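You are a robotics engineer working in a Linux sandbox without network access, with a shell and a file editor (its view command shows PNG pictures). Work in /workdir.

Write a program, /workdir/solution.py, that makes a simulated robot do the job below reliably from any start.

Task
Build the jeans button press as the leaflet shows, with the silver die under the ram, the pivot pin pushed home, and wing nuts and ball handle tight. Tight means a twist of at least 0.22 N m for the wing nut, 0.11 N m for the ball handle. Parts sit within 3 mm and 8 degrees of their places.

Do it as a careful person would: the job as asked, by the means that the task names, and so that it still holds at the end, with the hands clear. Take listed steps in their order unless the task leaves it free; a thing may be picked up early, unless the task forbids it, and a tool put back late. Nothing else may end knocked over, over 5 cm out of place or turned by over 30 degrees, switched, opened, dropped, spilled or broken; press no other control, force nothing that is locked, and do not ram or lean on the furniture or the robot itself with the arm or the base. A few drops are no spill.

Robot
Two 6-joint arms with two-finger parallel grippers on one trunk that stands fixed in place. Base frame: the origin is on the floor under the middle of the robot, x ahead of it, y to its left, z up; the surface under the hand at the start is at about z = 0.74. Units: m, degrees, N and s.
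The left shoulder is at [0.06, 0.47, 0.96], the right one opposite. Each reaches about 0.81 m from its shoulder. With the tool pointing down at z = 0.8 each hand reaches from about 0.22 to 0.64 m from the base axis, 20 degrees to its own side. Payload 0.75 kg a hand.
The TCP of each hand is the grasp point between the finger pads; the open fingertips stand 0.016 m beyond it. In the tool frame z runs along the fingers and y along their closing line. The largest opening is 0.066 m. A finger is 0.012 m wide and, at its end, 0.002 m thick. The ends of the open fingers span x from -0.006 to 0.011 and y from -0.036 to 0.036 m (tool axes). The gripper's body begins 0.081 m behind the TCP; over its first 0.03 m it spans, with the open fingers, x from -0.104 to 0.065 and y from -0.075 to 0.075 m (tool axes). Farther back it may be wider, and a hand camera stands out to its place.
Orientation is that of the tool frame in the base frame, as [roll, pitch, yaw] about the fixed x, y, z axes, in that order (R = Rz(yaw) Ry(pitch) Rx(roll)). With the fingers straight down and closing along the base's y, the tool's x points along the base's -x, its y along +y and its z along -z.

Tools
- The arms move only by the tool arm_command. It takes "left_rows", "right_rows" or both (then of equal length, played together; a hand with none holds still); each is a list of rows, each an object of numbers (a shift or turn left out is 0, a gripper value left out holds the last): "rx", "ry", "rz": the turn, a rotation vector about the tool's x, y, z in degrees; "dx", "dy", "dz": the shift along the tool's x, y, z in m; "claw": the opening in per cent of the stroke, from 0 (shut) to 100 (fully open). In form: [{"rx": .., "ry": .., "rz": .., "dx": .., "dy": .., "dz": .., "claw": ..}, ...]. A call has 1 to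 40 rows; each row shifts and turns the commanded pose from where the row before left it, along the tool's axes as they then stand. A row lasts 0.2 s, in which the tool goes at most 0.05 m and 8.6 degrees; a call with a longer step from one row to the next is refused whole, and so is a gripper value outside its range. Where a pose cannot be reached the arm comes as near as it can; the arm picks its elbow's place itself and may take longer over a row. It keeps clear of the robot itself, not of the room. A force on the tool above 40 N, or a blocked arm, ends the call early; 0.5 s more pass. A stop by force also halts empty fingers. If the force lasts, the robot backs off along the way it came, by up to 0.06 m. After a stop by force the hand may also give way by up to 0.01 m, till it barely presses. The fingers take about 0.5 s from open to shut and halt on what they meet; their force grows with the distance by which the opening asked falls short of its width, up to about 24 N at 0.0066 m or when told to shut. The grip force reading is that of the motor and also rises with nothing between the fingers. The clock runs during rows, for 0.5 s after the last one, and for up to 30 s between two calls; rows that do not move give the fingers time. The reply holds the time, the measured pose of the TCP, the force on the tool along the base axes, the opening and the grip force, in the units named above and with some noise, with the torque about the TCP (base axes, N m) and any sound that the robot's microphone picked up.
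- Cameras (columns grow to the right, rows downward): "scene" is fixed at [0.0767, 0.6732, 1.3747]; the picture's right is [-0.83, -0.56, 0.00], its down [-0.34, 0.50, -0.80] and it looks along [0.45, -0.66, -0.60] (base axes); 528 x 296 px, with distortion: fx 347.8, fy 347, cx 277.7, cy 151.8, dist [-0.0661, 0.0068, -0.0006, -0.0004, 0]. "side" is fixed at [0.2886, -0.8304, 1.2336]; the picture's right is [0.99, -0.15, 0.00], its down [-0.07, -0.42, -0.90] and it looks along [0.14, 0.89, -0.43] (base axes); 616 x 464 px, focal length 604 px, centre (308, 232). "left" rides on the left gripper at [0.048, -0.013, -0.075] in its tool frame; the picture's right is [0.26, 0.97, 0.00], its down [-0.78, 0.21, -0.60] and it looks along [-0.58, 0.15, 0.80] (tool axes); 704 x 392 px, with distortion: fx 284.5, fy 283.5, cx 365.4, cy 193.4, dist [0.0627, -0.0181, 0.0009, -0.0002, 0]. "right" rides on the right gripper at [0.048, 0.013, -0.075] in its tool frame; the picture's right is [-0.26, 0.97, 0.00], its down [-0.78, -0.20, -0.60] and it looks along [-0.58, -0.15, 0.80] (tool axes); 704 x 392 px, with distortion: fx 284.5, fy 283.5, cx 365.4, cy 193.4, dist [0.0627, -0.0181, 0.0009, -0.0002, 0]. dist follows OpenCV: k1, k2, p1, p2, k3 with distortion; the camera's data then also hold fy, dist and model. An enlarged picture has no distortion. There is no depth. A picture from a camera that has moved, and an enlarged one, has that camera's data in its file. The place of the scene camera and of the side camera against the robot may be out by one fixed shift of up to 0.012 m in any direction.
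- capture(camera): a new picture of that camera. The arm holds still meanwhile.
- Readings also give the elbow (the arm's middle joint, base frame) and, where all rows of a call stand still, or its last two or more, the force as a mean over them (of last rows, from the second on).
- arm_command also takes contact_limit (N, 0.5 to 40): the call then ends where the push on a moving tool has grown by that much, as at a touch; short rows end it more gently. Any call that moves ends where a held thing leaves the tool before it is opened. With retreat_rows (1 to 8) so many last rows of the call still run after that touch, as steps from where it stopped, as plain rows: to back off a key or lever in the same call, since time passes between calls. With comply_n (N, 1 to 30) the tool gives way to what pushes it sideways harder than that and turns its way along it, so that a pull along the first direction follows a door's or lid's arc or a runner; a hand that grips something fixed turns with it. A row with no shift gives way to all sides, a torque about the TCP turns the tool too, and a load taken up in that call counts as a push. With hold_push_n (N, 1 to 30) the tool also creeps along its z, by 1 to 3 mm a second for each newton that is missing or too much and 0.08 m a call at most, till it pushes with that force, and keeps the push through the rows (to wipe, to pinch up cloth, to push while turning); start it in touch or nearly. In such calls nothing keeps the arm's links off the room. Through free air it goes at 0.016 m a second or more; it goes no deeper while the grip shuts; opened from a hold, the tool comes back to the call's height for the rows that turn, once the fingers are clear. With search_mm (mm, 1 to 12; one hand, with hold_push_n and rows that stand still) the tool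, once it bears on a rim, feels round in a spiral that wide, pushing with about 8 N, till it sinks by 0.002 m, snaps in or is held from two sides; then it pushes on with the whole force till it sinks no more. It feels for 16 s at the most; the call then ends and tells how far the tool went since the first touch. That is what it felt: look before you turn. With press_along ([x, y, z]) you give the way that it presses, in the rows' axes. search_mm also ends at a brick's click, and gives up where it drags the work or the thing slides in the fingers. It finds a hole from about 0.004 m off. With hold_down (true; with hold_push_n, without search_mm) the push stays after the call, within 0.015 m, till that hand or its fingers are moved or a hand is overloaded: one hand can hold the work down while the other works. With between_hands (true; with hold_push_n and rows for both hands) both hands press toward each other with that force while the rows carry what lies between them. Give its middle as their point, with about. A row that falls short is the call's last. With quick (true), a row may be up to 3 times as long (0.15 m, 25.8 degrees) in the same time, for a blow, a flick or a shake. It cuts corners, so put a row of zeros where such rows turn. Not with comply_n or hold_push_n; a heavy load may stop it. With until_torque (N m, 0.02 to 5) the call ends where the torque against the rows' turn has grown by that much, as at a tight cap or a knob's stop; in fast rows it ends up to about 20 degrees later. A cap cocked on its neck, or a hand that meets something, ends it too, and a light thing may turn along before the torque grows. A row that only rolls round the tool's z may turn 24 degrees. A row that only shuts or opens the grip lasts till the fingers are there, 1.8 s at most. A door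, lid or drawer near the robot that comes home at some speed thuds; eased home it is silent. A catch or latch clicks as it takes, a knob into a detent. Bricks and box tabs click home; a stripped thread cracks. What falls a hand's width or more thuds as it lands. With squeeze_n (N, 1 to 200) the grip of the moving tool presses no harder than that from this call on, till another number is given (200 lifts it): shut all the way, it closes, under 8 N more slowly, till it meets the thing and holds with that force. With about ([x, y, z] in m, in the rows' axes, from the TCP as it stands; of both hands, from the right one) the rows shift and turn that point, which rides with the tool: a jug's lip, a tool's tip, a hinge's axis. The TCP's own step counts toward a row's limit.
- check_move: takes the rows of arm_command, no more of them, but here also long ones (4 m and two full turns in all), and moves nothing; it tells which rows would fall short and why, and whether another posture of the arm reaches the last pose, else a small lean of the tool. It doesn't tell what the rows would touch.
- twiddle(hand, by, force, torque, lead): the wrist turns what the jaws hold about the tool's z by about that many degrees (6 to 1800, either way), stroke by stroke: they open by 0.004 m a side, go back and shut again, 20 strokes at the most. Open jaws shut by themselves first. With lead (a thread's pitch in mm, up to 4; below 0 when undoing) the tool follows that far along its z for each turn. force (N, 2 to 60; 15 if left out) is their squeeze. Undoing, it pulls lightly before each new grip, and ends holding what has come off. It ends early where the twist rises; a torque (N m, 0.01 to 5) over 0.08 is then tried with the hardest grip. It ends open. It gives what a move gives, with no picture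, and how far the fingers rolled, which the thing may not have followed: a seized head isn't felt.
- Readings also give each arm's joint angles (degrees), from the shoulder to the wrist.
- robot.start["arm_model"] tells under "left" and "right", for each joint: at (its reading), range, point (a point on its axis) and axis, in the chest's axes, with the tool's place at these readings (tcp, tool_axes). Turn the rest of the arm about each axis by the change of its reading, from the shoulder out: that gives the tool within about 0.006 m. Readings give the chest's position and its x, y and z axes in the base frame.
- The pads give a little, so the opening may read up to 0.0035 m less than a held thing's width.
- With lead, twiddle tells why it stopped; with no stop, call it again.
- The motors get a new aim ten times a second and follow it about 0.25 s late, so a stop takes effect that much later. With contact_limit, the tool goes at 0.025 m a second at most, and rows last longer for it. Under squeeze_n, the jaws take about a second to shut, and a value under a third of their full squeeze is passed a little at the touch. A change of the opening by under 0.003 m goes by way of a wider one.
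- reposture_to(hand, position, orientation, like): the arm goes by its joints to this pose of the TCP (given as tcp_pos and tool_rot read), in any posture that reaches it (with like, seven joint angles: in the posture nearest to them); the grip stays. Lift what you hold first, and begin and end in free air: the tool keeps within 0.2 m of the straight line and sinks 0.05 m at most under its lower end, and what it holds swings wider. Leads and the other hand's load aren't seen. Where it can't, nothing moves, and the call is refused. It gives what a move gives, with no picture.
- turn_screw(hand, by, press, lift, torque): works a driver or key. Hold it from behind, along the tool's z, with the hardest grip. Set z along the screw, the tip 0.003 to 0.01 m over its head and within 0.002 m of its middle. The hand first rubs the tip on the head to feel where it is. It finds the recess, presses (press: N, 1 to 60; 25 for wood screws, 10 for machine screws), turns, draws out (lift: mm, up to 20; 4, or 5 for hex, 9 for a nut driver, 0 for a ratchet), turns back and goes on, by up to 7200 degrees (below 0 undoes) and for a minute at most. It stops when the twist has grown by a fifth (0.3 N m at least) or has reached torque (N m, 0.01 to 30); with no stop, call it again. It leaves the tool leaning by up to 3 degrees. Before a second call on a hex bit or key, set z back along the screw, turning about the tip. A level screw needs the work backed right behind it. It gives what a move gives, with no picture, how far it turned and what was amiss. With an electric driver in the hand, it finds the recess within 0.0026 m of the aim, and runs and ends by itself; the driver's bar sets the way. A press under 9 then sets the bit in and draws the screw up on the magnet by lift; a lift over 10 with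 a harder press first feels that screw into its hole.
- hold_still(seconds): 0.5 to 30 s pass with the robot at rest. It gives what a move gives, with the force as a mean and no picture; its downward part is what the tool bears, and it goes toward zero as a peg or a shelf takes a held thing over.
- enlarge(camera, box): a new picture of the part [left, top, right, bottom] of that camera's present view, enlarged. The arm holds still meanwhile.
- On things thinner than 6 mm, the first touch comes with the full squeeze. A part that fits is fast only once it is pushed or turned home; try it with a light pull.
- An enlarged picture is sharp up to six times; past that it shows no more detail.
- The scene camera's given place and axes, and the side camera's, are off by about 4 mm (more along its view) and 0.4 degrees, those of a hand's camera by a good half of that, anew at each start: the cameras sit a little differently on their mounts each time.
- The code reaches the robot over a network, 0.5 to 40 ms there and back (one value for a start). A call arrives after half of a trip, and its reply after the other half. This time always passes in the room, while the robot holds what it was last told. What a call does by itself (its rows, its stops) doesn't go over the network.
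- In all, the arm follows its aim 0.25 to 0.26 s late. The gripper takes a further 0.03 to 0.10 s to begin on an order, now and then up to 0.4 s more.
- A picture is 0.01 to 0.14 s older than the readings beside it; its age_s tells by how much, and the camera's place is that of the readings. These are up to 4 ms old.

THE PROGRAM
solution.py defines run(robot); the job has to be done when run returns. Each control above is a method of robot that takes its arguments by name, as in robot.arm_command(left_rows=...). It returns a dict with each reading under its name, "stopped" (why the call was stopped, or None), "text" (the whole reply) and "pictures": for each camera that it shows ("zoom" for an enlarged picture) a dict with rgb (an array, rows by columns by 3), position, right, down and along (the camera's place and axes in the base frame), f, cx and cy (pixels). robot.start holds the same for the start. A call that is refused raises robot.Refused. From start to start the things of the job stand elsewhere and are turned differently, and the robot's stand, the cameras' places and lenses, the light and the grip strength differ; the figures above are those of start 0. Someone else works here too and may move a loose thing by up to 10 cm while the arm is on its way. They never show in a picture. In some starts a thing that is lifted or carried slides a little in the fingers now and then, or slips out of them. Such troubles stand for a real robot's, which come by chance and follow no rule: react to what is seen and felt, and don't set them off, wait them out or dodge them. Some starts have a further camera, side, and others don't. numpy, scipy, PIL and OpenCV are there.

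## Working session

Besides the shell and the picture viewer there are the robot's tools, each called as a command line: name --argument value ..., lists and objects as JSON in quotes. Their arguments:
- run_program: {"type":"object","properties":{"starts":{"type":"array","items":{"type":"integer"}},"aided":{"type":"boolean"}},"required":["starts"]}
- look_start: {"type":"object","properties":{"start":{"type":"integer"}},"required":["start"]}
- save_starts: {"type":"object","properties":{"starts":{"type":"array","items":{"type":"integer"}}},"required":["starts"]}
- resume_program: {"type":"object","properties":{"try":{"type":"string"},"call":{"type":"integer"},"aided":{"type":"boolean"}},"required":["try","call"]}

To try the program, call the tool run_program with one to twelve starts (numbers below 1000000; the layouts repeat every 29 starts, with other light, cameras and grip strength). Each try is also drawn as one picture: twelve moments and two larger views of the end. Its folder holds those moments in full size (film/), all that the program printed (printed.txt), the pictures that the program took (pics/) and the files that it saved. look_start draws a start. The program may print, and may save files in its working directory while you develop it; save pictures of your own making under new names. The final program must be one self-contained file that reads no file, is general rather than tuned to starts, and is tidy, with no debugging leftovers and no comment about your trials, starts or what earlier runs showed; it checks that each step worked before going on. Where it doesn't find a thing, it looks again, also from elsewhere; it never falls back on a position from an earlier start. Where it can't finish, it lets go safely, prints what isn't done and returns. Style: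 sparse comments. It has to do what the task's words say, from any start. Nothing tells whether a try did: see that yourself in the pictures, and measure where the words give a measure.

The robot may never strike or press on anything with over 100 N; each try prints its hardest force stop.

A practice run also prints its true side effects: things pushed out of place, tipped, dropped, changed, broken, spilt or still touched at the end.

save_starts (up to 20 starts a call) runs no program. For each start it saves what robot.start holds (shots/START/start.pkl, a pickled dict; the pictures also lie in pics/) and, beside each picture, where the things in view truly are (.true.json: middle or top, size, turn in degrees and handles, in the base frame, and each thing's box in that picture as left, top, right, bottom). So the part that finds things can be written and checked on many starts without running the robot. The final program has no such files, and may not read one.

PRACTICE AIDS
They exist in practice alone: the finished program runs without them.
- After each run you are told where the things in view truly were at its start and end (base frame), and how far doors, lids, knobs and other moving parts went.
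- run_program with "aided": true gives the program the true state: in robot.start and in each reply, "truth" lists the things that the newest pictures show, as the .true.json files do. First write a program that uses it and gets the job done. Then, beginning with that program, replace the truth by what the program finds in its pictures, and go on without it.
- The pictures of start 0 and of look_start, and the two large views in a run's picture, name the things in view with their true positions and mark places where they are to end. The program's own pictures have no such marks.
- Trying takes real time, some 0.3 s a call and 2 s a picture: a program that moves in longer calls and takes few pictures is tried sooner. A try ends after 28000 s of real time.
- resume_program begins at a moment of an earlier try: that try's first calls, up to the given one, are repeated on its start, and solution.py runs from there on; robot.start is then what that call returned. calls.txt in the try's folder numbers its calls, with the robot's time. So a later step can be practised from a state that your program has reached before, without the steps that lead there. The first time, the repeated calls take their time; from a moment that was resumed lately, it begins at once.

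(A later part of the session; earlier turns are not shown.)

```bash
        note('  twists', ' '.join('%.2f' % t for t in twists[2:]), 'width', width * 1e3, arm.width * 1e3, 'miss', arm.miss(orbit.pose(S, spin), BLADE)[0] * 1e3)
        arm.resync()
        arm.jaws(orbit.hold.width + SLACK)
        return spin, max(map(min, zip(twists, twists[1:])))

    def flick(self, nut):
        """Spins a wing nut down its stud with the shut fingertips, which circle behind one wing till it stops."""
        seat = nut.seat
        arm, T = plan_flick([self.space(arm, nut) for arm in self.arms], seat.P)
        level = apply(T, BLADE)[2] - seat.P[2, 3]
        self.come_to(arm, nut, arm.ik(shifted(T, UP * 0.03), arm.solve(T)[0]), 0.03)
        for _ in range(8):
            centre, height = nut.T[:3, 3].copy(), np.clip(nut.T[2, 3] - seat.P[2, 3], 0, 0.0065)
            wing = math.atan2(nut.T[1, 0], nut.T[0, 0])
            angle = first = wing + math.pi / 2

            def tip(angle, above=0.0):
                fall = min(max(first - math.pi / 3 - angle, 0) / (2 * math.pi) * PITCH, height)
                return centre + rot_z(angle)[:, 0] * CRANK + UP * (level - fall + above)

            def upright(point):
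                return shifted(T, point - apply(T, BLADE))

            arm.jaws(0, 10)
            for above in (0.012, 0.0):
                arm.slide(upright(tip(angle, above)), pace=0.006)
                arm.settle(upright(tip(angle, above)), 0.0025 if above else 0.0012, BLADE)
            stopped, trace = False, []
            while not stopped and first - angle < 7 * math.pi:
                left = height - (first - angle) / (2 * math.pi) * PITCH
                angles = angle - np.arange(1, 7 if left > 0.0013 else 3) * 30 * DEG
                arm.drive([arm.reaching(BLADE, tip(angle)) for angle in angles], pace=0.008, free=False, corners=True)
                angle, off = angles[-1], apply(arm.tool, BLADE) - centre
                lag = wrap(math.atan2(off[1], off[0]) - angle)
                stopped = abs(lag) > 28 * DEG
                trace.append('%.0f:%.0f/%.1f/%.1f' % ((first - angle) / DEG, lag / DEG, np.linalg.norm(off[:2]) * 1e3, (apply(arm.tool, BLADE) - tip(angle))[2] * 1e3))
            note('  flick', height * 1e3, ' '.join(trace))
            arm.resync()
            back = tip(angle + lag + 25 * DEG)
            arm.drive([arm.reaching(BLADE, back)], pace=0.008)
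            arm.slide(upright(back + UP * 0.026), pace=0.008)
            arm.jaws(0.03)
            nut.T = pose(rot_z(angle + lag - 25 * DEG), tip(angle) - rot_z(angle)[:, 0] * CRANK - UP * level)
            self.aim(arm, seat.target, nut.centre)
            self.watch(arm, nut)
            tell(nut.kind)
            if stopped and nut.T[2, 3] - seat.P[2, 3] < 0.0012:
                return
        raise Setback('the wing nut does not run down')

    def screw_nut(self, nut):
        choices, twist, firm = orbits([self.space(arm, nut) for arm in self.arms], nut.kind, nut.seat.P), 0.0, 0
        goal = JOINT_DRAG + 1.55 * TIGHT[nut.kind]
        for _ in range(8):
            if twist < JOINT_DRAG + 0.06:
                self.flick(nut)
            orbit = max(choices, key=lambda orbit: min(orbit.stroke(self.wings(nut))[1] / DEG, 45) - 8 * orbit.price)
            arm = self.enter(nut, orbit, orbit.stroke(self.wings(nut))[0])
            S, (start, gain) = self.axis(nut), orbit.stroke(self.wings(nut))
            note('  orbit', arm.side, orbit.hold.pitch / DEG, orbit.hold.lean / DEG, orbit.hold.flip, (orbit.high - orbit.low) / DEG, orbit.price, 'gain', gain / DEG,
                 'delta', wrap(2 * (self.wings(nut) - start)) / 2 / DEG)
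            self.reach(arm, orbit.pose(S, max(start, orbit.low)), 0.035)
            self.grip(orbit)
            spin, twist = self.tighten(orbit, S, max(start, orbit.low), goal)
            self.withdraw(arm, 0.035)
            nut.T = nut.T @ pose(rot_z(min(spin - start + 15 * DEG, 0)))
            self.watch(arm, nut)
            tell(nut.kind)
            firm += twist > JOINT_DRAG + 1.2 * TIGHT[nut.kind]
            if twist >= goal or firm > 1:
                return
            orbit.price += 1.5
        raise Setback('the wing nut does not get tight')

    def screw_ball(self, ball):
        """Runs the ball down its stud stroke by stroke, and tightens it."""
        choices = orbits([self.space(arm, ball) for arm in self.arms], ball.kind, ball.seat.P)
        orbit = max(choices, key=lambda orbit: min((orbit.high - orbit.low) / DEG, 240) - 20 * orbit.price
                    - 40 * sum(orbit.hold.resembles(other) for other in ball.failed))
        ball.failed.append(orbit.hold)
        note('  orbit', orbit.hold.arm.side, orbit.hold.pitch / DEG, orbit.hold.flip, (orbit.high - orbit.low) / DEG, orbit.price)
        arm = self.enter(ball, orbit, orbit.high)
        self.reach(arm, orbit.pose(self.axis(ball), orbit.high), 0.035)
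        skews, idle, stiff, firm = [], [JOINT_DRAG], False, 0
        while ball.turns < 14:
            S, drag = self.axis(ball), np.median(idle[-7:])
            arm.settle(orbit.pose(S, orbit.high), 0.0013, tries=4)
            self.grip(orbit)
            if stiff:
                spin, twist = self.tighten(orbit, S, orbit.high, drag + 1.7 * TIGHT[ball.kind])
                firm = firm + 1 if twist > drag + 1.3 * TIGHT[ball.kind] else 0
                if firm > 2 or firm and twist >= drag + 1.7 * TIGHT[ball.kind] and ball.turns > 5.5:
                    return self.withdraw(arm, 0.035)
            else:
                spin, twist = self.run_down(orbit, S, np.mean(skews or [np.zeros(3)], 0))
            note('  stroke', ball.turns, 'stiff' if stiff else '', 'by', (orbit.high - spin) / DEG, 'twist %.2f' % twist, 'drag %.2f' % drag, 'miss', arm.miss(orbit.pose(S, spin), BLADE)[0] * 1e3)
            ball.turns += max(orbit.high - spin, 0.1) / (2 * math.pi)
            stiff = twist > drag + 0.1
            idle += [twist] * (not stiff)
            gauging = len(skews) < 2 and spin == orbit.low
            if gauging:
                self.watch(arm, ball)
            last = self.axis(ball)
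            arm.drive(orbit.way(last, spin, orbit.high), pace=0.03)
            self.watch(arm, ball)
            skews += [(last - self.axis(ball))[:3, 3] * (1, 1, 0)] * gauging
            tell(ball.kind)
        raise Setback('the ball does not get tight')

    def run_down(self, orbit, S, skew):
        """One quick stroke, at whose end the arm sees the axis shifted by skew; returns the spin and the twist at its end."""
        arm = orbit.hold.arm
        try:
            arm.drive(orbit.way(S, orbit.high, orbit.low, skew), pace=0.03, free=False, until_torque=0.15)
            spin, twist = orbit.low, arm.twist
        except Halted:
            arm.resync()
            M = inv(S) @ arm.tool @ orbit.hold.G
            spin, twist = orbit.high + 0.3 - (orbit.high + 0.3 - math.atan2(M[1, 0], M[0, 0])) % (2 * math.pi), 1.0
        arm.jaws(orbit.hold.width + SLACK)
        return spin, twist

    def measure_pin(self, pin, arm):
        """How far the pin stands out from home, as seen from this arm's pose or else from another."""
        seat, frame = pin.seat, self.scene.frame
        for arm in itertools.chain([arm] if arm else [], self.viewers(apply(seat.P, (0, 0, 0.045)), 3)):
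            self.aim(arm, frame, apply(seat.P, (0, 0, 0.03)))
            view = arm.zoom(apply(seat.P, [(0, 0, 0.02), (0, 0, 0.08)]), 0.015)
            T, share = fit_pin(view, seat.P, self.blockers(pin, view.T[:3, 3], seat.P)) if view else (None, 0)
            if share > 0.45:
                pin.T = T
                short = (apply(inv(seat.P) @ T, (0, 0, 0.041)) - (0, 0, 0.041))
                note('  pin', short * 1e3, share)
                tell('pin', 'lever')
                return short[2]
            note('  pin not seen', share)
        pin.built, pin.doubtful = False, True
        raise Setback('the pin is not in the fork')

    def push_home(self, pin):
        """Pushes the pin on with the fingertips, then squeezes its head toward the far cheek, which puts no load on the press."""
        frame, arm, home = self.scene.frame, next((arm for arm in self.arms if not arm.parked), None), False
        for _ in range(6):
            short = self.measure_pin(pin, arm)
            if home and short < 0.0025:
                return
            pinch = short < 0.0125
            arm, local, q = plan_pin([self.space(arm, pin) for arm in self.arms], frame.T, pinch, max(short, 0))
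            self.use(arm)
            self.go(arm, q)
            arm.jaws(STROKE if pinch else 0, 200 if pinch else 10)
            self.aim(arm, frame, apply(frame.T, local[:3, 3]))
            T, way = frame.T @ local, pin.seat.way
            if pinch:
                self.reach(arm, shifted(T, -way * short / 2), 0.04)
                arm.jaws(0.046 + short / 2)
                arm.slide(T, pace=0.003, free=False)
                arm.jaws(0.039)
                note('  pinch', arm.width * 1e3)
                home = 0.0443 < arm.width < 0.0475
                arm.resync()
                arm.jaws(0.058)
            else:
                self.reach(arm, shifted(T, -way * (short + 0.005)), 0.04)
                arm.slide(shifted(T, -way * 0.003), pace=0.003, free=False)
                note('  shove', arm.miss(T, BLADE)[0] * 1e3)
                arm.slide(shifted(arm.tool, -way * 0.008), pace=0.004)
            self.withdraw(arm)
        raise Setback('the pin does not go home')

    def centre_lever(self, ball):
        """Sets the lever straight in its fork, where turning the ball has left it to one side."""
        lever = self.scene.lever
        for turn in range(3):
            for arm in self.viewers(apply(lever.T, (0, 0, 0.02)), 1):
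                self.aim(arm, lever, apply(lever.T, (-0.04, 0, 0.01)))
            off = apply(inv(lever.seat.P) @ lever.T, (-0.072, 0, 0))[1]
            note('  lever off', off * 1e3)
            tell('lever', 'ball', 'pin')
            if abs(off) < 0.002 or turn == 2:
                return arm
            orbit = min(orbits([self.space(arm, ball) for arm in self.arms], ball.kind, ball.seat.P), key=lambda orbit: orbit.price)
            spin = (orbit.high + orbit.low) / 2
            arm = self.enter(ball, orbit, spin)
            T = orbit.pose(self.axis(ball), spin)
            self.reach(arm, T, 0.035)
            self.grip(orbit)
            arm.settle(shifted(T, -lever.seat.P[:3, 1] * off), 0.0006, tries=6)
            arm.resync()
            arm.jaws(orbit.hold.width + SLACK)
            self.withdraw(arm, 0.035)

    def mount(self, part):
        """One step of the leaflet, from however far it has got."""
        if part.T is None:
            self.seek()
        if part.T is None:
            raise Setback('the %s is not to be found' % part.kind)
        if not part.built:
            self.insert(part)
            checkpoint(self, '%din' % self.scene.parts.index(part))
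        if part.kind == 'wing nut':
            self.screw_nut(part)
        elif part.kind == 'pin':
            self.push_home(part)
        elif part.kind == 'ball':
            self.screw_ball(part)

    def look_over(self):
        pin, ball = self.scene.parts[-2:]
        if self.measure_pin(pin, self.centre_lever(ball)) > 0.0025:
            self.push_home(pin)

    def persist(self, step, *arguments):
        """Carries a step out, taking it up again after each setback; returns whether it worked."""
        for attempt in range(7):
            try:
                if attempt and step != self.survey:
                    self.let_go()
                    if self.scene.base.doubtful:
                        self.seek_press()
                    if any(part.doubtful for part in self.scene.parts):
                        self.seek()
                step(*arguments)
                return True
            except Exception as trouble:
                print('setback:', trouble)
                blame(trouble)
        return False

    def finish(self):
        """Leaves the hands empty and clear."""
        for _ in range(3):
            with contextlib.suppress(Exception):
                if any(arm.held or not arm.in_step for arm in self.arms):
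                    self.let_go()
                return self.use(None)
            for arm in self.arms:
                with contextlib.suppress(Exception):
                    if not arm.parked:
                        self.withdraw(arm)

    def build(self):
        """Does the job; returns what is left undone."""
        undone = list(self.scene.parts)
        if self.persist(self.survey):
            checkpoint(self, 'survey')
            self.persist(self.stage)
            while undone and self.persist(self.mount, undone[0]):
                undone.pop(0)
        checked = not undone and self.persist(self.look_over)
        self.finish()
        return [part.kind for part in undone] + ['the last check'] * (not checked)
EOF
python - <<'EOF'
import re
def sub(f,a,b,n=1):
    s=open(f).read(); assert a in s,(f,a); open(f,'w').write(s.replace(a,b) if n==0 else s.replace(a,b,n))
sub('src/kin.py','import copy\n','import contextlib\nimport copy\n')
sub('src/arm.py','_order(','order(',0)
sub('src/scene.py',"""        self.built = self.doubtful = False
        self.failed = []
""","""        self.built = self.doubtful = False
        self.seat, self.failed, self.turns = None, [], 0.0
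""")
sub('src/scene.py',"        self.frame = self.parts[0]\n","        self.frame, self.lever = self.parts[0], self.parts[10]\n")
sub('src/scene.py',"""        P = np.vstack([apply(p.T, p.shape.skin) for p in self.things(*but)])
        return P[P[:, 2] > BOARD_Z + 0.001]
""","""        \"\"\"Points all over the things; till the frame is found, also wherever its top may be.\"\"\"
        P = np.vstack([apply(p.T, p.shape.skin) for p in self.things(*but)])
        if self.frame.T is None:
            P = np.vstack([P, lattice(self.board.T[:2, 3], (0.2, 0.46), 0.02, BOARD_Z + 0.17)])
        return P[P[:, 2] > BOARD_Z + 0.001]

    def move(self, target, T):
        \"\"\"Gives a thing a new pose, and takes along what is built on it.\"\"\"
        change, target.T = T @ inv(target.T), T
        for part in self.parts:
            if part.built and part.seat.target is target:
                self.move(part, change @ part.T)
""")
s=open('src/plan.py').read()
s=s[:s.index('def plan_pinch')]+'''def plan_pin(spaces, frame, pinch, short):
    """An arm, its pose in the frame's axes when it has got the pin home, and the joint angles from which it sets out.

    Its fingers span the pin's head and the far cheek beside the pin's tip, or without pinch stand shut behind the head.
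    """
    options = []
    for space, pitch, flip in itertools.product(spaces, range(-90, 91, 10), (1, -1)):
        out = rot_y(pitch * DEG) @ UP
        y = unit(5 * out + (0, 46, 0)) * flip if pinch else np.cross(out, (0, flip, 0))
        z = -unit(out - y * (out @ y))
        R = np.column_stack([np.cross(y, z), y, z])
        tip = (28, -9.5, 158.2) + 3.5 * out if pinch else (28, -40.5, 158.2) - 4 * out
        local = pose(R, tip / 1000 - R @ TIP)
        T = frame @ local
        first = shifted(T, -frame[:3, 1] * (short / 2 if pinch else short + 0.005))
        q = space.arm.ik(shifted(first, -T[:3, 2] * 0.04), space.arm.solve(T)[0])
        if q is not None and min(space.gap(first, STROKE * pinch), space.gap(T, STROKE * pinch), space.forearm(q)) > 0.001:
            options.append((float(strain(space.arm, T)) + (pitch / 90) ** 2, space.arm, local, q))
    if min([math.inf] + [option[0] for option in options]) == math.inf:
        raise Setback('no way to push the pin')
    return min(options, key=lambda option: option[0])[1:]
'''
open('src/plan.py','w').write(s)
s=open('src/find.py').read()
a=s.index('    def find(self, parts):')
s=s[:a]+'''    def find(self, parts):
        """Gives as many of these parts as can be found their poses, the surest first; returns the spots left unexplained."""
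        options, tried, spots = [], [], []
        for heights, least in (((0.008,), 0.27), ((0.008, 0.08), 0.22), ((0.008, 0.08), 0.14)):
            kinds = {part.kind for part in parts if part.T is None}
            spots = clutter_spots(self.scene, self.views, heights) if kinds else []
            for spot, height in spots:
                if all(np.linalg.norm(spot + UP * height - other) > 0.006 for other in tried):
                    tried.append(spot + UP * height)
                    options += self.matches(spot, height, kinds)
            while max([0] + [option[0] for option in options]) > least:
                options.sort(key=lambda option: option[0])
                before, T, kind = options.pop()
                part = next((part for part in parts if part.kind == kind and part.T is None), None)
                score, T = self.rate(kind, T) if part else (0, T)
                if score < before - 0.03:
                    options.append((score, T, kind))
                    continue
                centre = apply(T, part.shape.middle)
                rival = max([0] + [value for value, U, other in options if np.linalg.norm(apply(U, SHAPES[other].middle) - centre) < 0.025
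                                   and (other != kind or abs(U[2, 2] - T[2, 2]) > 0.3 and kind != 'spring')])
                part.doubtful = score < max(0.2, rival + 0.05) or len(self.facing(centre + UP * 0.004)) < 2
                part.T = T
                note('found', kind, part.centre * 1e3, round(float(T[2, 2]), 2), score, 'rival', rival, 'DOUBT' * part.doubtful)
        if all(part.T is not None for part in parts):
            return []
        return [spot for spot, _ in clutter_spots(self.scene, self.views, (0.008,))[:4]]


def fit_pin(view, P, blockers):
    """The pose of the pin that sticks in the fork, where it may droop, and the share of its edges found; P is its pose when home."""
    maps, shape = [(view, values, ~covered(view, view.blockers)) for _, values, _ in tint_maps([view], 'brass')], SHAPES['pin']
    head, beyond = (lattice((0, 0), 0.005, 0.005, heights) for heights in ((0.033, 0.038, 0.043, 0.048), (0.06, 0.064)))
    mouth, poses = apply(P, (0, 0, 0.031)), []
    for short, droop, yaw in itertools.product(range(0, 28, 2), (0, 5, 10), (0, -7, 7)):
        if max(droop, abs(yaw)) <= 2 + short / 2:
            poses.append(turned(at(P, 0, 0, short), mouth, (np.cross(UP, P[:3, 2]) * droop + UP * yaw) * DEG))
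    poses.sort(key=lambda T: shown(maps, apply(T, beyond))[0].mean() / 2 - shown(maps, apply(T, head))[0].mean())
    prior, fits = leeway((1.5, 1.5, 3), (3, 3, 10), P[:3, :3]), []
    for T, spin in itertools.product(poses[:12], range(0, 60, 15)):
        T, share, count = fit_shape([view], shape, T @ pose(rot_z(spin * DEG)), prior, 0.003, blockers, 160, (0, 0, 0.041))
        fits.append((share * count / (count + 10) * over(shown(maps, apply(T, head))[0].mean(), 0.1, 0.4), T))
    return max(fits, key=lambda fit: fit[0])[::-1]
'''
s=s.replace("""Fits a part there; returns how much speaks for it, the share of its edges found, and its pose.""","Fits a part there; returns how much speaks for it, and its pose.")
s=s.replace("return -1, 0, T","return -1, T")
s=s.replace("""        return (share * count / (count + 20) - 0.3) * shape.radius ** 0.3 * 3 if self.suits(kind, T, views) else -1, share, T""",
"""        chance = 0.25 if kind == 'spring' else 0.3
        return (share * count / (count + 20) - chance) * shape.radius ** 0.3 * 3 if self.suits(kind, T, views) else -1, T""")
s=s.replace("and (kind == 'ram' and way[1] != 86) == (height > 0.05)]","and (height < 0.05 or kind == 'ram' and way[1] != 86)]")
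s=s.replace("view.project(point), 35)))[:4]","view.project(point), 35)))[:5]")
open('src/find.py','w').write(s)
s=open('src/devlog.py').read()
s=s.replace("('robot', 'chain', 'held', 'hold')","('robot', 'chain', 'held', 'hold', 'stance')").replace("if k != 'shape'}","if k not in ('shape', 'seat', 'failed')}")
s=s.replace("        a.__dict__.update(d); a.held","        a.__dict__.update(d); a.adopt(np.r_[a.errors, 0, 0][:17]); a.take(now); a.held")
s=s.replace("def checkpoint(","""def blame(trouble):
    note('SETBACK', trouble, '' if isinstance(trouble, Setback) else _tb.format_exc()[-900:])


def checkpoint(""")
open('src/devlog.py','w').write(s)
EOF
cat > exp/e30.py <<'EOF'


def main(robot):
    now = robot.start
    b = restore(robot, '/workdir/runs/034_start0/state_3in.pkl')
    nut = b.scene.parts[3]; nut.built = False
    arm = b.arms[0]
    hold = Hold(arm, 'wing nut', GRIPS['wing nut'][0], 20 * DEG, 1)
    arm.resync()
    arm.hold, arm.held = hold, (nut, hold.G)
    arm.stance = Stance(hold, arm.tool @ hold.G, UP * 0.014, 0.003)
    note('threaded', b.threaded(arm, nut))
    b.leave_seated(arm, nut)
    checkpoint(b, '3in')
    note('clock', ROBOT.clock)
    b.screw_nut(nut)
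    checkpoint(b, '3')
    note('clock', ROBOT.clock)
    b.persist(b.mount, b.scene.parts[4])
EOF
./mk.sh exp/e30.py; sed -n '257,263p' runs/034_start0/calls.txt | cut -c1-200; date
```

```text
257 329.6 s reposture_to
258 330.4 s reposture_to
259 336.0 s arm_command
260 336.9 s arm_command
261 338.6 s arm_command
262 338.6 s enlarge
263 342.5 s arm_command
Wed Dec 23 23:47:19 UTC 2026
```

resume_program --try "034_start0" --call 259 --aided true

```text
start 0: the program ran to its end; ended at 717 s after 298 calls; force stops 0; side effects: press nut0 is still touched; picture: runs/036_start0/film.png
truly, at the start (base frame, m): press frame middle [0.456, -0.292, 0.831], turned 91.0 degrees; washer middle [0.322, 0.075, 0.755], turned -90.0 degrees; washer middle [0.322, 0.025, 0.755], turned -90.0 degrees; button die middle [0.568, 0.231, 0.759], turned 135.0 degrees; rivet die middle [0.408, 0.153, 0.759], turned 6.0 degrees; eyelet die middle [0.286, -0.073, 0.759], turned -98.0 degrees; return spring middle [0.535, 0.317, 0.759], turned 120.0 degrees; press ram middle [0.35, 0.357, 0.783], turned 77.0 degrees; press lever middle [0.614, -0.109, 0.756], turned -105.0 degrees; pivot pin middle [0.378, -0.21, 0.754], turned -90.0 degrees; wing nut middle [0.329, 0.139, 0.755], turned 107.0 degrees; wing nut middle [0.581, 0.037, 0.755], turned 42.0 degrees; ball handle middle [0.613, -0.348, 0.763], turned 122.0 degrees; press base middle [0.479, -0.02, 0.765], turned -90.0 degrees; grey project board middle [0.482, -0.02, 0.758], turned -90.0 degrees
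truly, at the end (base frame, m): press frame middle [0.478, -0.018, 0.851], turned -83.0 degrees; washer middle [0.466, 0.067, 0.777], turned 97.0 degrees; washer middle [0.488, -0.103, 0.777], turned -112.0 degrees; button die middle [0.568, 0.231, 0.759], turned 135.0 degrees; rivet die middle [0.408, 0.153, 0.759], turned 6.0 degrees; eyelet die middle [0.286, -0.073, 0.759], turned -98.0 degrees; return spring middle [0.535, 0.317, 0.759], turned 121.0 degrees; press ram middle [0.35, 0.357, 0.783], turned 77.0 degrees; press lever middle [0.613, -0.109, 0.756], turned -105.0 degrees; pivot pin middle [0.378, -0.21, 0.754], turned -90.0 degrees; wing nut middle [0.466, 0.066, 0.788], turned 44.0 degrees; wing nut middle [0.343, -0.13, 0.755], turned 0.0 degrees; ball handle middle [0.613, -0.348, 0.763], turned 122.0 degrees; press base middle [0.463, -0.015, 0.765], turned -82.0 degrees; grey project board middle [0.482, -0.02, 0.758], turned -90.0 degrees; button press leaflet middle [0.815, 0.003, 0.873], turned -91.0 degrees
l(self.robot.reposture_to, hand=self.side, position=self.aim[:3, 3].tolist(), like=like.tolist(),
    ~~~~~~~~~~^^^^^^^^^^^^^^^^^^^^^^^^^^^^^^^^^^^^^^^^^^^^^^^^^^^^^^^^^^^^^^^^^^^^^^^^^^^^^^^^^^^^^^^^^^^^^^^^
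               orientation=Rotation.from_matrix(self.aim[:3, :3]).as_euler('xyz', degrees=True).tolist())
               ^^^^^^^^^^^^^^^^^^^^^^^^^^^^^^^^^^^^^^^^^^^^^^^^^^^^^^^^^^^^^^^^^^^^^^^^^^^^^^^^^^^^^^^^^^
  File "solution.py", line 775, in _call
    raise Halted(reason)
<run_path>.Halted: stopped (left hand): the held thing left the tool; the commanded pose is now the measured one
```

```bash
cd /workdir; grep -v "^  File\|^    [a-z~^]" runs/036_start0/notes.txt | cut -c1-600
```

```text
[264]   pull -0.122
[265] threaded True
[267]   let go [0.2 0.1 0.1] 53.6
[269]   fit wing nut [-2.2  0.3  0.3] [0.  0.  0.9] 0.698 237 1
[269]    TRUE wing nut [-84.8  -0.6  27. ] yaw 235 tilt 0 | base [477. -19. 765.] -89
[269] checkpoint 3in
[269] clock 343
[269] go left 1 [-41.2  45.1  65.6  -8.9  54.4 133.8]
[274]   aim [-0.7  0.8 -1.1] [-0.5  0.4 -0. ] 0.734 507 1
[274]   aim base [-0.3 -0.   0.3] [0.  0.2 0.4] 0.923 477
[275]   fit wing nut [ 1.8 -1.   0.7] [ 0.1 -0.  -0.5] 0.693 189 1
[275]   watch: off [-0.3 -0.6  6.5]
[282]   flick 6.48 180:20/5.5/0.6 360:39/8.3/4.8
[288]   aim [ 0.9  0.4 -0.7] [-0.3  0.4 -0.4] 0.725 477 1
[288]   aim base [-0.3 -0.2  0.4] [0.1 0.1 0.4] 0.95 363
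[289]   fit wing nut [-0.1  0.2 -0.1] [  0.1   0.1 -18.2] 0.73 152 1
[289]   watch: off [-0.4 -0.5  5.5]
[289]    TRUE wing nut [-84.8  -0.6  27. ] yaw 139 tilt 0 | base [477. -19. 765.] -89
[301]   flick 5.54 180:15/9.9/1.9 360:20/16.7/1.5 540:20/12.0/2.0 720:-5/15.2/5.6 900:32/15.8/2.6
[307]   aim [-10.4   2.4  -0.7] [-0.2  0.5  2.8] 0.731 552 1
[307]   aim base [-0.5 -0.1  0.3] [-0.   0.1  0.4] 0.959 360
[308]   fit wing nut [ 0.  -0.1  1.2] [-0.1  0.2  3. ] 0.66 169 1
[308]   watch: off [-0.4 -0.7  4.4]
[308]    TRUE wing nut [-84.3  -0.4  26. ] yaw 241 tilt 0 | base [470. -17. 765.] -86
[313]   flick 4.37 180:38/5.2/1.2
[319]   aim [-0.4  1.  -1.1] [-0.2  0.5  0.1] 0.736 502 1
[319]   aim base [-0.4 -0.   0.4] [-0.   0.1  0.3] 0.934 298
[320]   fit wing nut [-0.   0.1  0.7] [ 0.   0.1 29.7] 0.684 218 15
[320]   watch: off [-0.5 -0.6  4.7]
[320]    TRUE wing nut [-85.1   1.   26. ] yaw 193 tilt 0 | base [469. -17. 765.] -85
[331]   flick 4.7 180:-27/9.7/2.3 360:5/6.2/2.9 540:4/13.4/1.1 720:3/7.7/2.2 900:8/14.1/-0.1 1080:13/7.6/2.3 1260:3/14.0/1.3
[337]   aim [-7.1  2.  -0.6] [0.1 0.6 2. ] 0.63 451 1
[337]   aim base [-0.5  0.1  0.3] [-0.1  0.   0.3] 0.851 450
[338]   fit wing nut [0.  0.1 1.9] [ -0.1   0.1 -11.5] 0.65 222 1
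[338]   watch: off [-0.4 -0.5  3.2]
[338]    TRUE wing nut [-85.   -0.2  25. ] yaw 69 tilt 0 | base [465. -15. 765.] -83
[344]   flick 3.21 180:64/8.4/1.3
[350]   aim [ 0.6  0.  -0.2] [ 0.   0.4 -0.1] 0.718 476 1
[350]   aim base [-0.4  0.1 -0. ] [-0.1  0.1  0.2] 0.928 456
[351]   fit wing nut [-0.   0.   0.1] [  0.    0.2 -29. ] 0.762 116 1
[351]   watch: off [-0.5 -0.5  2.9]
[351]    TRUE wing nut [-85.   -0.2  24. ] yaw -10 tilt 0 | base [465. -15. 765.] -83
[361]   flick 2.93 180:6/6.2/3.1 360:2/14.3/2.6 540:12/7.1/4.1 720:2/16.7/3.2 780:29/14.3/1.6
[367]   aim [-2.7  0.5 -0. ] [0.1 0.4 0.8] 0.71 426 1
[367]   aim base [-0.5  0.1 -0.1] [-0.1  0.1  0.1] 0.844 405
[368]   fit wing nut [-0.5 -0.5  0.1] [-0.   0.2 -7.5] 0.709 95 1
[368]   watch: off [-1.  -1.1  1. ]
[368]    TRUE wing nut [-84.9   0.3  24. ] yaw 17 tilt 0 | base [462. -14. 765.] -82
[368] go left 1 [ -44.3   33.5   90.9   -2.8   30.2 -146.5]
[373]   aim [ 1.1 -0.1 -0.3] [-0.1  1.3 -0.1] 0.811 470 1
[373]   aim base [-0.3  0.2  0.1] [ 0.  -0.   0.1] 0.973 430
[374]   fit wing nut [ 0.3  0.6 -0.6] [-0.1 -0.  -0.2] 0.579 218 15
[374]   watch: off [-0.6 -0.5  0.4]
[374]   orbit left 24 12 1 78 0.793 gain 45.6 delta 10
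[395]   twists 0.07 0.07 0.04 0.07 0.09 0.11 0.09 0.06 0.06 0.09 0.08 0.06 0.07 0.10 0.09 0.12 width 13.8 13.8 miss [ 0.6  0.1 -0.4]
[399]   fit wing nut [ 0.1 -0.1  0.4] [  2.9   1.2 168. ] 0.548 219 15
[399]   watch: off [-0.4 -0.7  0.8]
[399]    TRUE wing nut [-84.9   0.3  23. ] yaw -28 tilt 0 | base [463. -14. 765.] -82
[399] go left 1 [-42.4  40.6  74.3  -9.5  50.4 134.9]
[404]   aim [ 1.8  0.5 -0. ] [ 0.1  0.6 -0.5] 0.731 519 1
[404]   aim base [-0.5  0.1  0.1] [-0.1 -0.   0.2] 0.949 348
[405]   fit wing nut [-0.2  0.1  0.7] [ 0.1 -0.2  1.2] 0.731 222 1
[405]   watch: off [-0.6 -0.5  1.5]
[410]   flick 1.46 180:17/15.3/-0.4 240:53/11.8/0.3
[416]   aim [ 1.  -0.4 -0.2] [ 0.1  0.5 -0.2] 0.679 450 1
[416]   aim base [-0.3  0.2 -0.1] [-0.2  0.2  0.1] 0.864 433
[417]   fit wing nut [-0.1 -0.   0.4] [ -0.1   0.2 -25.1] 0.715 125 1
[417]   watch: off [-0.7 -0.5  1.4]
[417]    TRUE wing nut [-84.9   0.3  23. ] yaw 186 tilt 0 | base [463. -14. 765.] -82
[431]   flick 1.4 180:8/4.6/3.2 240:17/9.0/5.6 300:-2/13.6/1.5 360:1/13.3/1.0 420:30/13.7/-0.1
[437]   aim [-3.   1.  -0.5] [-0.   0.5  0.9] 0.688 419 1
[437]   aim base [-0.6  0.3  0. ] [-0.1  0.   0.2] 0.883 417
[438]   fit wing nut [ 0.  -0.4  0.2] [ -0.1   0.3 -13.6] 0.65 108 1
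[438]   watch: off [-0.7 -1.   0.6]
[438]    TRUE wing nut [-84.8   0.7  23. ] yaw 27 tilt 0 | base [460. -13. 765.] -81
[438] go left 1 [ -47.9   35.9   84.7   10.8   40.4 -170.1]
[443]   aim [ 1.2 -0.4 -0.3] [-0.3  1.4 -0. ] 0.807 513 1
[443]   aim base [-0.3  0.2  0.2] [ 0.1 -0.   0.1] 0.969 450
[444]   fit wing nut [-0.2  0.7 -0.2] [ 0.1 -0.1  0. ] 0.598 215 15
[444]   watch: off [-0.8 -0.2  0.4]
[444]   orbit left 18 12 1 78 0.827 gain 62.2 delta 10
[467]   twists 0.08 0.06 0.02 0.03 0.05 0.07 0.06 0.06 0.03 0.04 0.06 0.02 0.02 0.07 0.06 0.10 width 13.6 13.6 miss [ 0.6 -0.  -0.1]
[471]   fit wing nut [-0.  -0.1 -0.7] [ -0.   -0.1 -13. ] 0.605 212 15
[471]   watch: off [-0.9 -0.3 -0.2]
[471]    TRUE wing nut [-85.   -0.3  22. ] yaw -19 tilt 0 | base [461. -13. 765.] -81
[471] go left 1 [-42.5  40.1  75.3  -9.6  49.9 135. ]
[476]   aim [ 1.6  0.4 -0. ] [ 0.1  0.5 -0.3] 0.697 497 1
[476]   aim base [-0.6  0.1  0.1] [-0.1 -0.   0.1] 0.953 343
[477]   fit wing nut [ 0.2 -0.4  0.5] [-0.   0.   0.4] 0.721 198 1
[477]   watch: off [-0.6 -0.7  0.3]
[483]   flick 0.268 60:17/12.9/0.8 120:45/8.2/3.0
[489]   aim [ 0.8 -0.2  0. ] [ 0.1  0.4 -0.1] 0.692 478 1
[489]   aim base [-0.5  0.1 -0. ] [-0.1 -0.   0.1] 0.942 359
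[490]   fit wing nut [-0.1  0.4  0.1] [  0.    0.3 -26.7] 0.672 110 15
[490]   watch: off [-0.7 -0.3  0.2]
[490]    TRUE wing nut [-85.   -0.3  22. ] yaw -56 tilt 0 | base [461. -13. 765.] -81
[490] go left 1 [-55.4  37.9  84.7  38.7  44.2 -95.3]
[494]   aim [ 0.1 -0.4  0.5] [0.1 0.7 0.3] 0.827 531 1
[494]   aim base [-0.1  0.  -0.1] [0.  0.  0.1] 0.976 594
[495]   fit wing nut [0.9 0.9 0.2] [  1.6   0.5 178.5] 0.622 180 15
[495]   watch: off [0.2 0.5 0.4]
[495]   orbit left 30 12 -1 108 1.1 gain 105 delta 21.7
[518]   twists -0.03 -0.02 -0.03 -0.07 0.01 -0.01 -0.03 -0.04 -0.01 -0.07 -0.05 -0.03 -0.03 -0.06 -0.04 -0.07 width 13.9 13.8 miss [ 0.3 -0.   0.2]
[522]   fit wing nut [-1.1 -0.5  0.1] [ -0.2  -0.1 -22. ] 0.677 182 1
[522]   watch: off [-0.9 -0.1  0.5]
[522]    TRUE wing nut [-84.8   0.7  22. ] yaw 249 tilt 0 | base [460. -13. 765.] -81
[522] go left 1 [-45.7  39.   77.1   1.6  46.7 100.6]
[526]   aim [ 0.7  0.2 -0.2] [-0.   0.4 -0.5] 0.766 396 1
[526]   aim base [-0.6  0.2  0. ] [-0.1  0.   0.2] 0.949 420
[527]   fit wing nut [ 0.6 -0.4  0.3] [-0.2  0.1 -0.4] 0.697 153 1
[527]   watch: off [-0.3 -0.5  0.8]
[534]   flick 0.821 60:1/13.9/0.5 120:28/14.7/-0.5 180:56/7.9/-0.0
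[540]   aim [ 1.   0.1 -0.1] [-0.1  0.3 -0.2] 0.745 389 1
[540]   aim base [-0.7  0.2 -0.1] [-0.2  0.   0.2] 0.953 387
[541]   fit wing nut [ 0.1 -0.2  0.1] [ -0.2   0.2 143. ] 0.748 136 15
[541]   watch: off [-0.3 -0.6  0.6]
[541]    TRUE wing nut [-84.8   0.7  22. ] yaw 151 tilt 0 | base [460. -13. 765.] -81
[541] go left 1 [ -54.2   37.2   84.7   34.2   43.7 -120.7]
[545]   aim [ 0.9 -0.7  0.3] [0.2 0.9 0.5] 0.864 564 1
[545]   aim base [-0.5 -0.1  0.1] [-0.  -0.3 -0.1] 0.932 633
[546]   fit wing nut [-0.5  0.6  0.9] [-0.2 -0.2 -1.6] 0.598 212 15
[546]   watch: off [-0.8 -0.   1.5]
[546]   orbit left 18 24 -1 102 1.82 gain 95.6 delta 18.6
[560]    >> reposture_to stopped (left hand): the held thing left the tool; the commanded pose is now the measured one stopped (left hand): the held thing left the tool; the commanded pose is now the measured one
[560] Traceback (most recent call last):
         ~~~~^^^^^^^
                  ~~~~~~~~~~~~^^^^^^^^^^^^^^^^^^^^^^^^^^^^^^^^^^^^^^^
               orientation=Rotation.from_matrix(self.aim[:3, :3]).as_euler('xyz', degrees=True).tolist())
               ^^^^^^^^^^^^^^^^^^^^^^^^^^^^^^^^^^^^^^^^^^^^^^^^^^^^^^^^^^^^^^^^^^^^^^^^^^^^^^^^^^^^^^^^^^
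<run_path>.Halted: stopped (left hand): the held thing left the tool; the commanded pose is now the measured one

[560] cpu 14 clock 717
```

```bash
cd /workdir; for s in 0 1 2 3 4 6 10 12; do echo "--- $s"; sed -n '/checkpoint 3in/,/===== silver/p' runs/034_start$s/notes.txt | grep "orbit\|FAILED\|Setback\|Halted\|=====\|twists\|>>" | cut -c1-200 | awk '{c[$2]++; if ($2!="orbit" || c[$2]<7) print}'; echo strokes $(sed -n '/checkpoint 3in/,/===== wing/p' runs/034_start$s/notes.txt | grep -c stroke) $(sed -n '/checkpoint 4in/,/===== silver/p' runs/034_start$s/notes.txt | grep -c stroke); done; sed -n '/checkpoint 3in/,/===== wing/p' runs/034_start0/notes.txt | grep "stroke\|TRUE" | cut -c1-170 | head -30
```

```text
--- 0
[262] orbit left 30 -1 108 0.713
[332]   twists 0.03 0.08 0.03 0.05 0.05 0.09 0.04 0.03 0.03
[338]    >> arm_command stopped in row 17 (left hand): the held thing left the tool; the commanded pose is now the measured one stopped in row 17 (left hand): the held thing left the tool; the command
[356]   twists -0.04 0.00 0.04 0.04 0.04 0.05 0.05 0.04 0.05 0.04 0.03
[493]   twists 0.11 0.15 0.22 0.19 0.17 0.22 0.30 0.30 0.30 0.37 0.35 0.38 0.36 0.28 0.27 0.17 0.19 0.23 0.26 0.18 0.18 0.14 0.12
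[503]   twists 0.40 0.40 0.50 0.51
[506] ===== wing nut 833
[715] FAILED 4 Traceback (most recent call last):
    raise Setback('the %s does not go in' % seat.kind)
<run_path>.Setback: the wing nut does not go in
[719]    >> arm_command None heard: thud
[719] ===== silver die 1.01e+03
strokes 28 0
--- 1
[249] orbit left 37 -1 90 1.54
[640]    >> arm_command stopped in row 24 (left hand): the held thing left the tool; the commanded pose is now the measured one stopped in row 24 (left hand): the held thing left the tool; the command
[658]   twists 0.05 0.07 0.06 0.07 0.05 0.06 0.04 0.03 0.04 0.06 0.03
[820] FAILED 3 Traceback (most recent call last):
    raise Setback('the %s does not get tight' % part.kind)
<run_path>.Setback: the wing nut does not get tight
[823] ===== wing nut 1.23e+03
[827] FAILED 4 on.py", line 1995, in main
    raise Setback('the %s is not where it was' % part.kind)
<run_path>.Setback: the wing nut is not where it was
[830] ===== silver die 1.25e+03
strokes 80 0
--- 2
[204] orbit left 18 -1 114 1.25
[221] orbit left 30 -1 126 1.31
[282]    >> arm_command stopped in row 1 (left hand): the held thing left the tool; the commanded pose is now the measured one stopped in row 1 (left hand): the held thing left the tool; the commanded
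[282] FAILED 3 ^^^^^^^^^^^^^^^^^^^^^^^^^^^^^^^^^^^^^^^^^^^^^^^^^^^^^^^^^^^
    raise Halted(reply['stopped'])
<run_path>.Halted: stopped in row 1 (left hand): the held thing left the tool; the commanded pose is now the measured one
[285] ===== wing nut 444
[320]    >> reposture_to stopped (right hand): the force on the tool passed its limit at 40 N (the readings are from after the stop); the commanded pose is now the measured one stops so far: 1, the ha
[320] FAILED 4 ^^^^^^^^^^^^^^^^^^^^^^^^^^^^^^^^^^^^^^^^^^^^^^^^^^^
    raise Halted(reply['stopped'])
<run_path>.Halted: stopped (right hand): the force on the tool passed its limit at 40 N (the readings are from after the stop); the commanded pose is now the measured one
[321]    >> reposture_to None stops so far: 1, the hardest at 40 N
[322]    >> arm_command None stops so far: 1, the hardest at 40 N
[323]    >> arm_command None stops so far: 1, the hardest at 40 N
[324]    >> arm_command None heard: thud | stops so far: 1, the hardest at 40 N
[324] ===== silver die 492
strokes 7 0
--- 3
[230] orbit left 24 -1 144 0.298
[415]   twists 0.06 0.07 0.07 0.26 0.45 0.44 0.45 0.48
[418] ===== wing nut 708
[638] FAILED 4 Traceback (most recent call last):
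    raise Setback('the %s does not go in' % seat.kind)
<run_path>.Setback: the wing nut does not go in
[642]    >> arm_command None heard: thud
[642] ===== silver die 904
strokes 18 0
--- 4
[219] orbit left 37 -1 90 1.34
[235] FAILED 3 ):
    raise Setback('the %s is not on its stud' % part.kind)
<run_path>.Setback: the wing nut is not on its stud
[238] ===== wing nut 353
[276] orbit right 30 1 114 0.655
[305]   twists 0.07 0.10 0.04 0.07 0.05 0.03 0.05 0.00 -0.01
[343]   twists 0.07 0.07 0.06 0.05 0.04 0.04 0.03 0.01 0.01
[396]   twists 0.07 0.02 0.11 0.05 0.02 -0.00 0.04 -0.01 0.01
[403]    >> arm_command stopped in row 1 (right hand): the held thing left the tool; the commanded pose is now the measured one stopped in row 1 (right hand): the held thing left the tool; the command
[403] FAILED 4 ^^^^^^^^^^^^^^^^^^^^^^^^^^^^^^^^^^^^^^^^^^^^^^^^^^^^^^^^^^
    raise Halted(reply['stopped'])
<run_path>.Halted: stopped in row 1 (right hand): the held thing left the tool; the commanded pose is now the measured one
[406] ===== silver die 631
strokes 1 12
--- 6
[224] orbit left 30 -1 108 0.986
[364]    >> arm_command stopped in row 25 (left hand): the held thing left the tool; the commanded pose is now the measured one stopped in row 25 (left hand): the held thing left the tool; the command
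[382]   twists 0.04 -0.06 -0.02 0.08 0.07 -0.01 0.08 0.08 0.06 -0.00 0.02
[432]   twists 0.11 0.13 0.17 0.16 0.20 0.16 0.15 0.18 0.33 0.46 0.50
[435] ===== wing nut 793
[596]    >> reposture_to stopped (right hand): the held thing left the tool; the commanded pose is now the measured one stopped (right hand): the held thing left the tool; the commanded pose is now th
[596] FAILED 4 tolist(), like=like.tolist(),
    raise Halted(reply['stopped'])
<run_path>.Halted: stopped (right hand): the held thing left the tool; the commanded pose is now the measured one
[600] ===== silver die 939
strokes 25 0
--- 10
[275] orbit left 18 -1 120 0.773
[296]    >> arm_command stopped in row 1 (left hand): the held thing left the tool; the commanded pose is now the measured one stopped in row 1 (left hand): the held thing left the tool; the commanded
[300] orbit left 30 -1 120 0.702
[323]   twists 0.04 0.04 0.03 0.05 0.02 0.02 0.01 0.07 0.07 0.05 0.05
[363]   twists 0.06 0.08 0.12 0.10 0.14 0.07 0.03 0.09 0.06
[404]   twists 0.03 0.07 0.06 0.17 0.11 0.08 0.09 0.07 0.08
[444]   twists 0.07 0.12 0.07 0.17 0.03 0.10 0.07 0.10 0.05
[473] orbit left 30 -1 126 1.26
[478] FAILED 3                ~~~~~~~^^^^^^^^^^^^
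    self.enter(part, seat, orbit, start)
    raise Setback('the %s is not on its stud' % part.kind)
<run_path>.Setback: the wing nut is not on its stud
[481] ===== wing nut 759
[529] orbit right 30 1 72 0.685
[556] orbit right 24 1 72 1.57
[614] orbit right 30 1 72 0.685
[1369] FAILED 4 Traceback (most recent call last):
    raise Setback('the %s does not get tight' % part.kind)
<run_path>.Setback: the wing nut does not get tight
[1372] ===== silver die 1.94e+03
strokes 18 80
--- 12
[383] orbit left 24 -1 150 1.01
[502]    >> arm_command stopped in row 13 (left hand): the torque grew by the amount asked; the commanded pose is now the measured one stopped in row 13 (left hand): the torque grew by the amount aske
[521]   twists 0.24 0.28 0.24 0.20 0.20 0.20 0.21 0.17 0.08
[532] FAILED 3 ):
    raise Setback('the %s is not on its stud' % part.kind)
<run_path>.Setback: the wing nut is not on its stud
[535] ===== wing nut 807
[576] orbit right 37 -1 84 1.31
[581] FAILED 4                ~~~~~~~^^^^^^^^^^^^
    self.enter(part, seat, orbit, start)
    raise Setback('the %s is not on its stud' % part.kind)
<run_path>.Setback: the wing nut is not on its stud
[584] ===== silver die 871
strokes 14 0
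[277]   stroke 0  from 2.32 by 106 width 13.5 13.4 twist 0.03 (0.06) friction 0.08 miss [-0.8 -1.   1. ] skew [ 0.3  0.3 -0. ]
[279]    TRUE wing nut [-84.8   0.4  27. ] yaw 160 tilt 0 | base [478. -19. 765.] -89
[284]   stroke 1  from 0 by 108 width 33.2 33.2 twist 0.10 (0.10) friction 0.05 miss [ 0.  -0.   0.4] skew [ 0.1  0.6 -0.1]
[286]    TRUE wing nut [-84.8   0.4  27. ] yaw 54 tilt 0 | base [478. -19. 765.] -89
[291]   stroke 2  from 7.26 by 101 width 13.5 13.4 twist 0.04 (0.08) friction 0.08 miss [-0.4 -0.1 -0.2] skew [ 0.2  0.3 -0.1]
[293]    TRUE wing nut [-84.8   0.4  26. ] yaw -18 tilt 0 | base [478. -19. 765.] -89
[297]   stroke 3  from 0 by 108 width 33.3 33.5 twist 0.08 (0.10) friction 0.06 miss [ 0.1 -0.2 -0. ] skew [0.3 0.6 0.1]
[299]    TRUE wing nut [-84.8   0.4  26. ] yaw 239 tilt 0 | base [478. -19. 765.] -89
[304]   stroke 4  from 2.23 by 106 width 13.5 13.3 twist 0.11 (0.12) friction 0.08 miss [-0.7 -1.   0.9] skew [0.  0.5 0.1]
[306]    TRUE wing nut [-84.8   0.4  26. ] yaw 160 tilt 0 | base [478. -19. 765.] -89
[311]   stroke 5  from 0 by 108 width 33.3 33.3 twist 0.07 (0.10) friction 0.08 miss [-0.2 -0.3 -0.2] skew [ 0.2  0.3 -0.2]
[313]    TRUE wing nut [-84.8   0.4  26. ] yaw 53 tilt 0 | base [478. -19. 765.] -89
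[317]   stroke 6  from 7.77 by 100 width 13.5 13.5 twist 0.08 (0.10) friction 0.08 miss [-1.3 -1.6  0. ] skew [ 0.5  0.5 -0.1]
[319]    TRUE wing nut [-84.8   0.4  25. ] yaw -5 tilt 0 | base [478. -19. 765.] -89
[332]   stroke 7 firm from 83.4 by 27 width 12.6 12.6 twist 0.03 (0.04) friction 0.08 miss [ 2.8 -0.4 -0.1] skew [ 0.5 -0.   0.2]
[334]    TRUE wing nut [-85.6   0.8  25. ] yaw -32 tilt 0 | base [475. -19. 765.] -88
[339]   stroke 8  from 0 by 38.3 width 32.2 20.1 twist 1.00 (0.05) friction 0.07 miss [3.7 0.  1.5] skew [ 0.1  0.7 -0.2]
[341]    TRUE wing nut [-85.6  -0.2  25. ] yaw 267 tilt 0 | base [476. -19. 765.] -88
[356]   stroke 9 firm from 0 by 33 width 12.9 12.9 twist 0.03 (0.05) friction 0.07 miss [-0.  -0.3 -0.1] skew [-0.2  0.2 -0.2]
[358]    TRUE wing nut [-85.6  -0.2  25. ] yaw 235 tilt 0 | base [476. -19. 765.] -88
[362]   stroke 10  from 2.29 by 106 width 13.5 13.4 twist 0.03 (0.06) friction 0.07 miss [-0.4  0.1 -0.3] skew [-0.5 -0.1 -0.2]
[364]    TRUE wing nut [-85.6  -0.2  25. ] yaw 162 tilt 0 | base [476. -19. 765.] -88
[368]   stroke 11  from 0 by 108 width 33.5 33.5 twist 0.06 (0.09) friction 0.04 miss [-0.9 -1.3  0.4] skew [0.3 0.6 0.1]
[370]    TRUE wing nut [-85.6   0.8  25. ] yaw 60 tilt 0 | base [475. -19. 765.] -88
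[374]   stroke 12  from 0.14 by 108 width 13.4 13.4 twist 0.08 (0.10) friction 0.06 miss [-0.9 -0.7  0.9] skew [ 0.1  0.1 -0.1]
[376]    TRUE wing nut [-84.6   0.8  24. ] yaw -19 tilt 0 | base [475. -19. 765.] -88
[381]   stroke 13  from 0 by 108 width 33.3 33.5 twist 0.04 (0.05) friction 0.06 miss [-0.3 -1.  -0.2] skew [0.2 0.8 0.2]
[383]    TRUE wing nut [-85.6   0.8  24. ] yaw 238 tilt 0 | base [475. -19. 765.] -88
[388]   stroke 14  from 2.67 by 105 width 13.5 13.4 twist 0.06 (0.09) friction 0.04 miss [ 0.1 -0.  -0.9] skew [0.2 0.8 0.1]
[390]    TRUE wing nut [-84.6   0.8  24. ] yaw 162 tilt 0 | base [475. -19. 765.] -88
```

```bash
cd /workdir; cat p4.py; grep -n "def stroke" -A22 src_036/plan.py; grep -n "def best_stroke" -A16 src_036/plan.py; grep -n "SPREAD\|TURNING" src_036/plan.py
```

```text
"""firm stroke coverage, flick poses and ball orbits for the base positions"""
from tools import *
import time
np.set_printoptions(precision=1,suppress=True,legacy='1.25')
def note(*a): pass
def stash(**k): pass
g=lib(*[f'src/{n}.py' for n in 'kin cam shapes fit arm scene plan'.split()],note=note,stash=stash); globals().update(g)
arms,views,truth,sc=load35(g,5); arms=list(arms.values())
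for a in arms: a.adopt(np.zeros(17))
for x,y in ((.479,-.02),(.529,-.07),(.479,.03),(.479,.13),(.479,-.12),(.529,.03),(.429,.08),(.429,-.12),(.529,-.02),(.529,.13),(.529,-.12)):
    sc=Scene(); sc.base.T=pose(rot_z(-math.pi/2),(x,y,BOARD_Z)); sc.board.T=sc.holders.T=pose(None,(x+.0026,y,BOARD_Z)); sc.frame.T=at(sc.base.T,5,13,20)
    sp=[Space(sc,a,sc.points()) for a in arms]; out=[]
    for sx in (-80,90):
        S=at(sc.base.T,sx,13,31.9); t=time.time()
        ch=orbits(sp,'wing nut',S); best=[max(ch,key=lambda o:min(o.stroke(w)[1]/DEG,45)-8*o.price) for w in np.radians(range(0,180,15))]
        gains=[int(o.stroke(w)[1]/DEG) for o,w in zip(best,np.radians(range(0,180,15)))]
        a,T=plan_flick(sp,S)
        print(x,y,sx,gains,'price',round(max(o.price for o in best),1),'| flick',a.side,round(math.degrees(math.acos(-T[2,2]))),np.round(np.degrees(a.solve(T)[0])),round(float(strain(a,T)),1),round(time.time()-t,1))
    sc.parts[10].T=at(sc.frame.T,-40.2,0,148.2); sp=[Space(sc,a,sc.points()) for a in arms]
    ch=orbits(sp,'ball',at(sc.parts[10].T,-72,0,7.7)); o=max(ch,key=lambda o:(o.high-o.low)/DEG-20*o.price)
    print('     ball',o.hold.arm.side,round(o.hold.pitch/DEG),o.hold.flip,round((o.high-o.low)/DEG),round(o.price,1))
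252:    def stroke(self, wings, firm):
253-        """Where a stroke begins on wings at this spin (or None), and how far it turns them.
254-
255-        The fingers grip the hub up to 20 degrees off the wings and their tips at 90; a firm stroke needs the angles between.
256-        """
257-        if wings is None:
258-            return self.high, self.high - self.low
259-        least, most = np.radians((0, 76) if firm else (-20, 98))
260-        ahead = (wings - self.high - least) % math.pi + least
261-        start, ahead = (self.high, ahead) if ahead < most else (self.high - (math.pi + least - ahead), least)
262-        gain = start - self.low + (ahead - 25 * DEG) * (ahead < 25 * DEG if firm else 25 * DEG < ahead < 70 * DEG)
263-        return start, (min(gain, 50 * DEG) if firm else gain) if start - self.low > 2 * ARC else -math.inf
264-
265-
266-def orbits(spaces, kind, S):
267-    found = []
268-    spaces = [Space(space.scene, space.arm, space.points[space.points[:, 2] > S[2, 3] + 0.009]) for space in spaces]
269-    for space, pitch, flip in itertools.product(spaces, (12, 18, 24, 30, 37, 45, 55), (1, -1)):
270-        hold = Hold(space.arm, kind, GRIPS[kind][kind == 'wing nut'], pitch * DEG, flip)
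271-        poses = np.array([S @ pose(rot_z(-k * ARC)) @ inv(hold.G) for k in range(60)])
272-        cost, (q, stretch, spare) = strain(space.arm, poses), space.arm.solve(poses)
273-        _, far, left = space.arm.solve(poses @ pose(None, (0, 0, -0.035)))
274-        cost[(stretch > 0.587) | (far > 0.594) | (np.minimum(spare, left) < 4 * DEG)] = np.inf
285:def best_stroke(choices, current, wings, firm):
286-    """The orbit and the start of the stroke that gains most."""
287-    def worth(orbit):
288-        return (orbit.stroke(wings, firm)[1] + 0.5 * (orbit.high - orbit.low) * (not firm)) / DEG - 8 * orbit.price + 45 * (orbit is current)
289-
290-    orbit = max(choices, key=worth, default=None)
291-    if orbit is None or worth(orbit) == -math.inf:
292-        raise Setback('no way to turn the part')
293-    return orbit, orbit.stroke(wings, firm)[0]
294-
295-
296-def plan_pinch(spaces, frame, short):
297-    """An arm and a pose, in the frame's axes, whose fingers span the pin's head and the far cheek beside the pin's tip."""
298-    options = []
299-    for space, pitch, flip in itertools.product(spaces, range(-90, 91, 10), (1, -1)):
300-        out = rot_y(pitch * DEG) @ UP
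301-        y = unit(5 * out + (0, 46, 0)) * flip
221:SPREAD = 0.044
275:        cost += [c < 4 and 4 * max(1.4 - 200 * min(space.gap(T, SPREAD), space.forearm(j)), 0) ** 2 for c, T, j in zip(cost, poses, q)]
```

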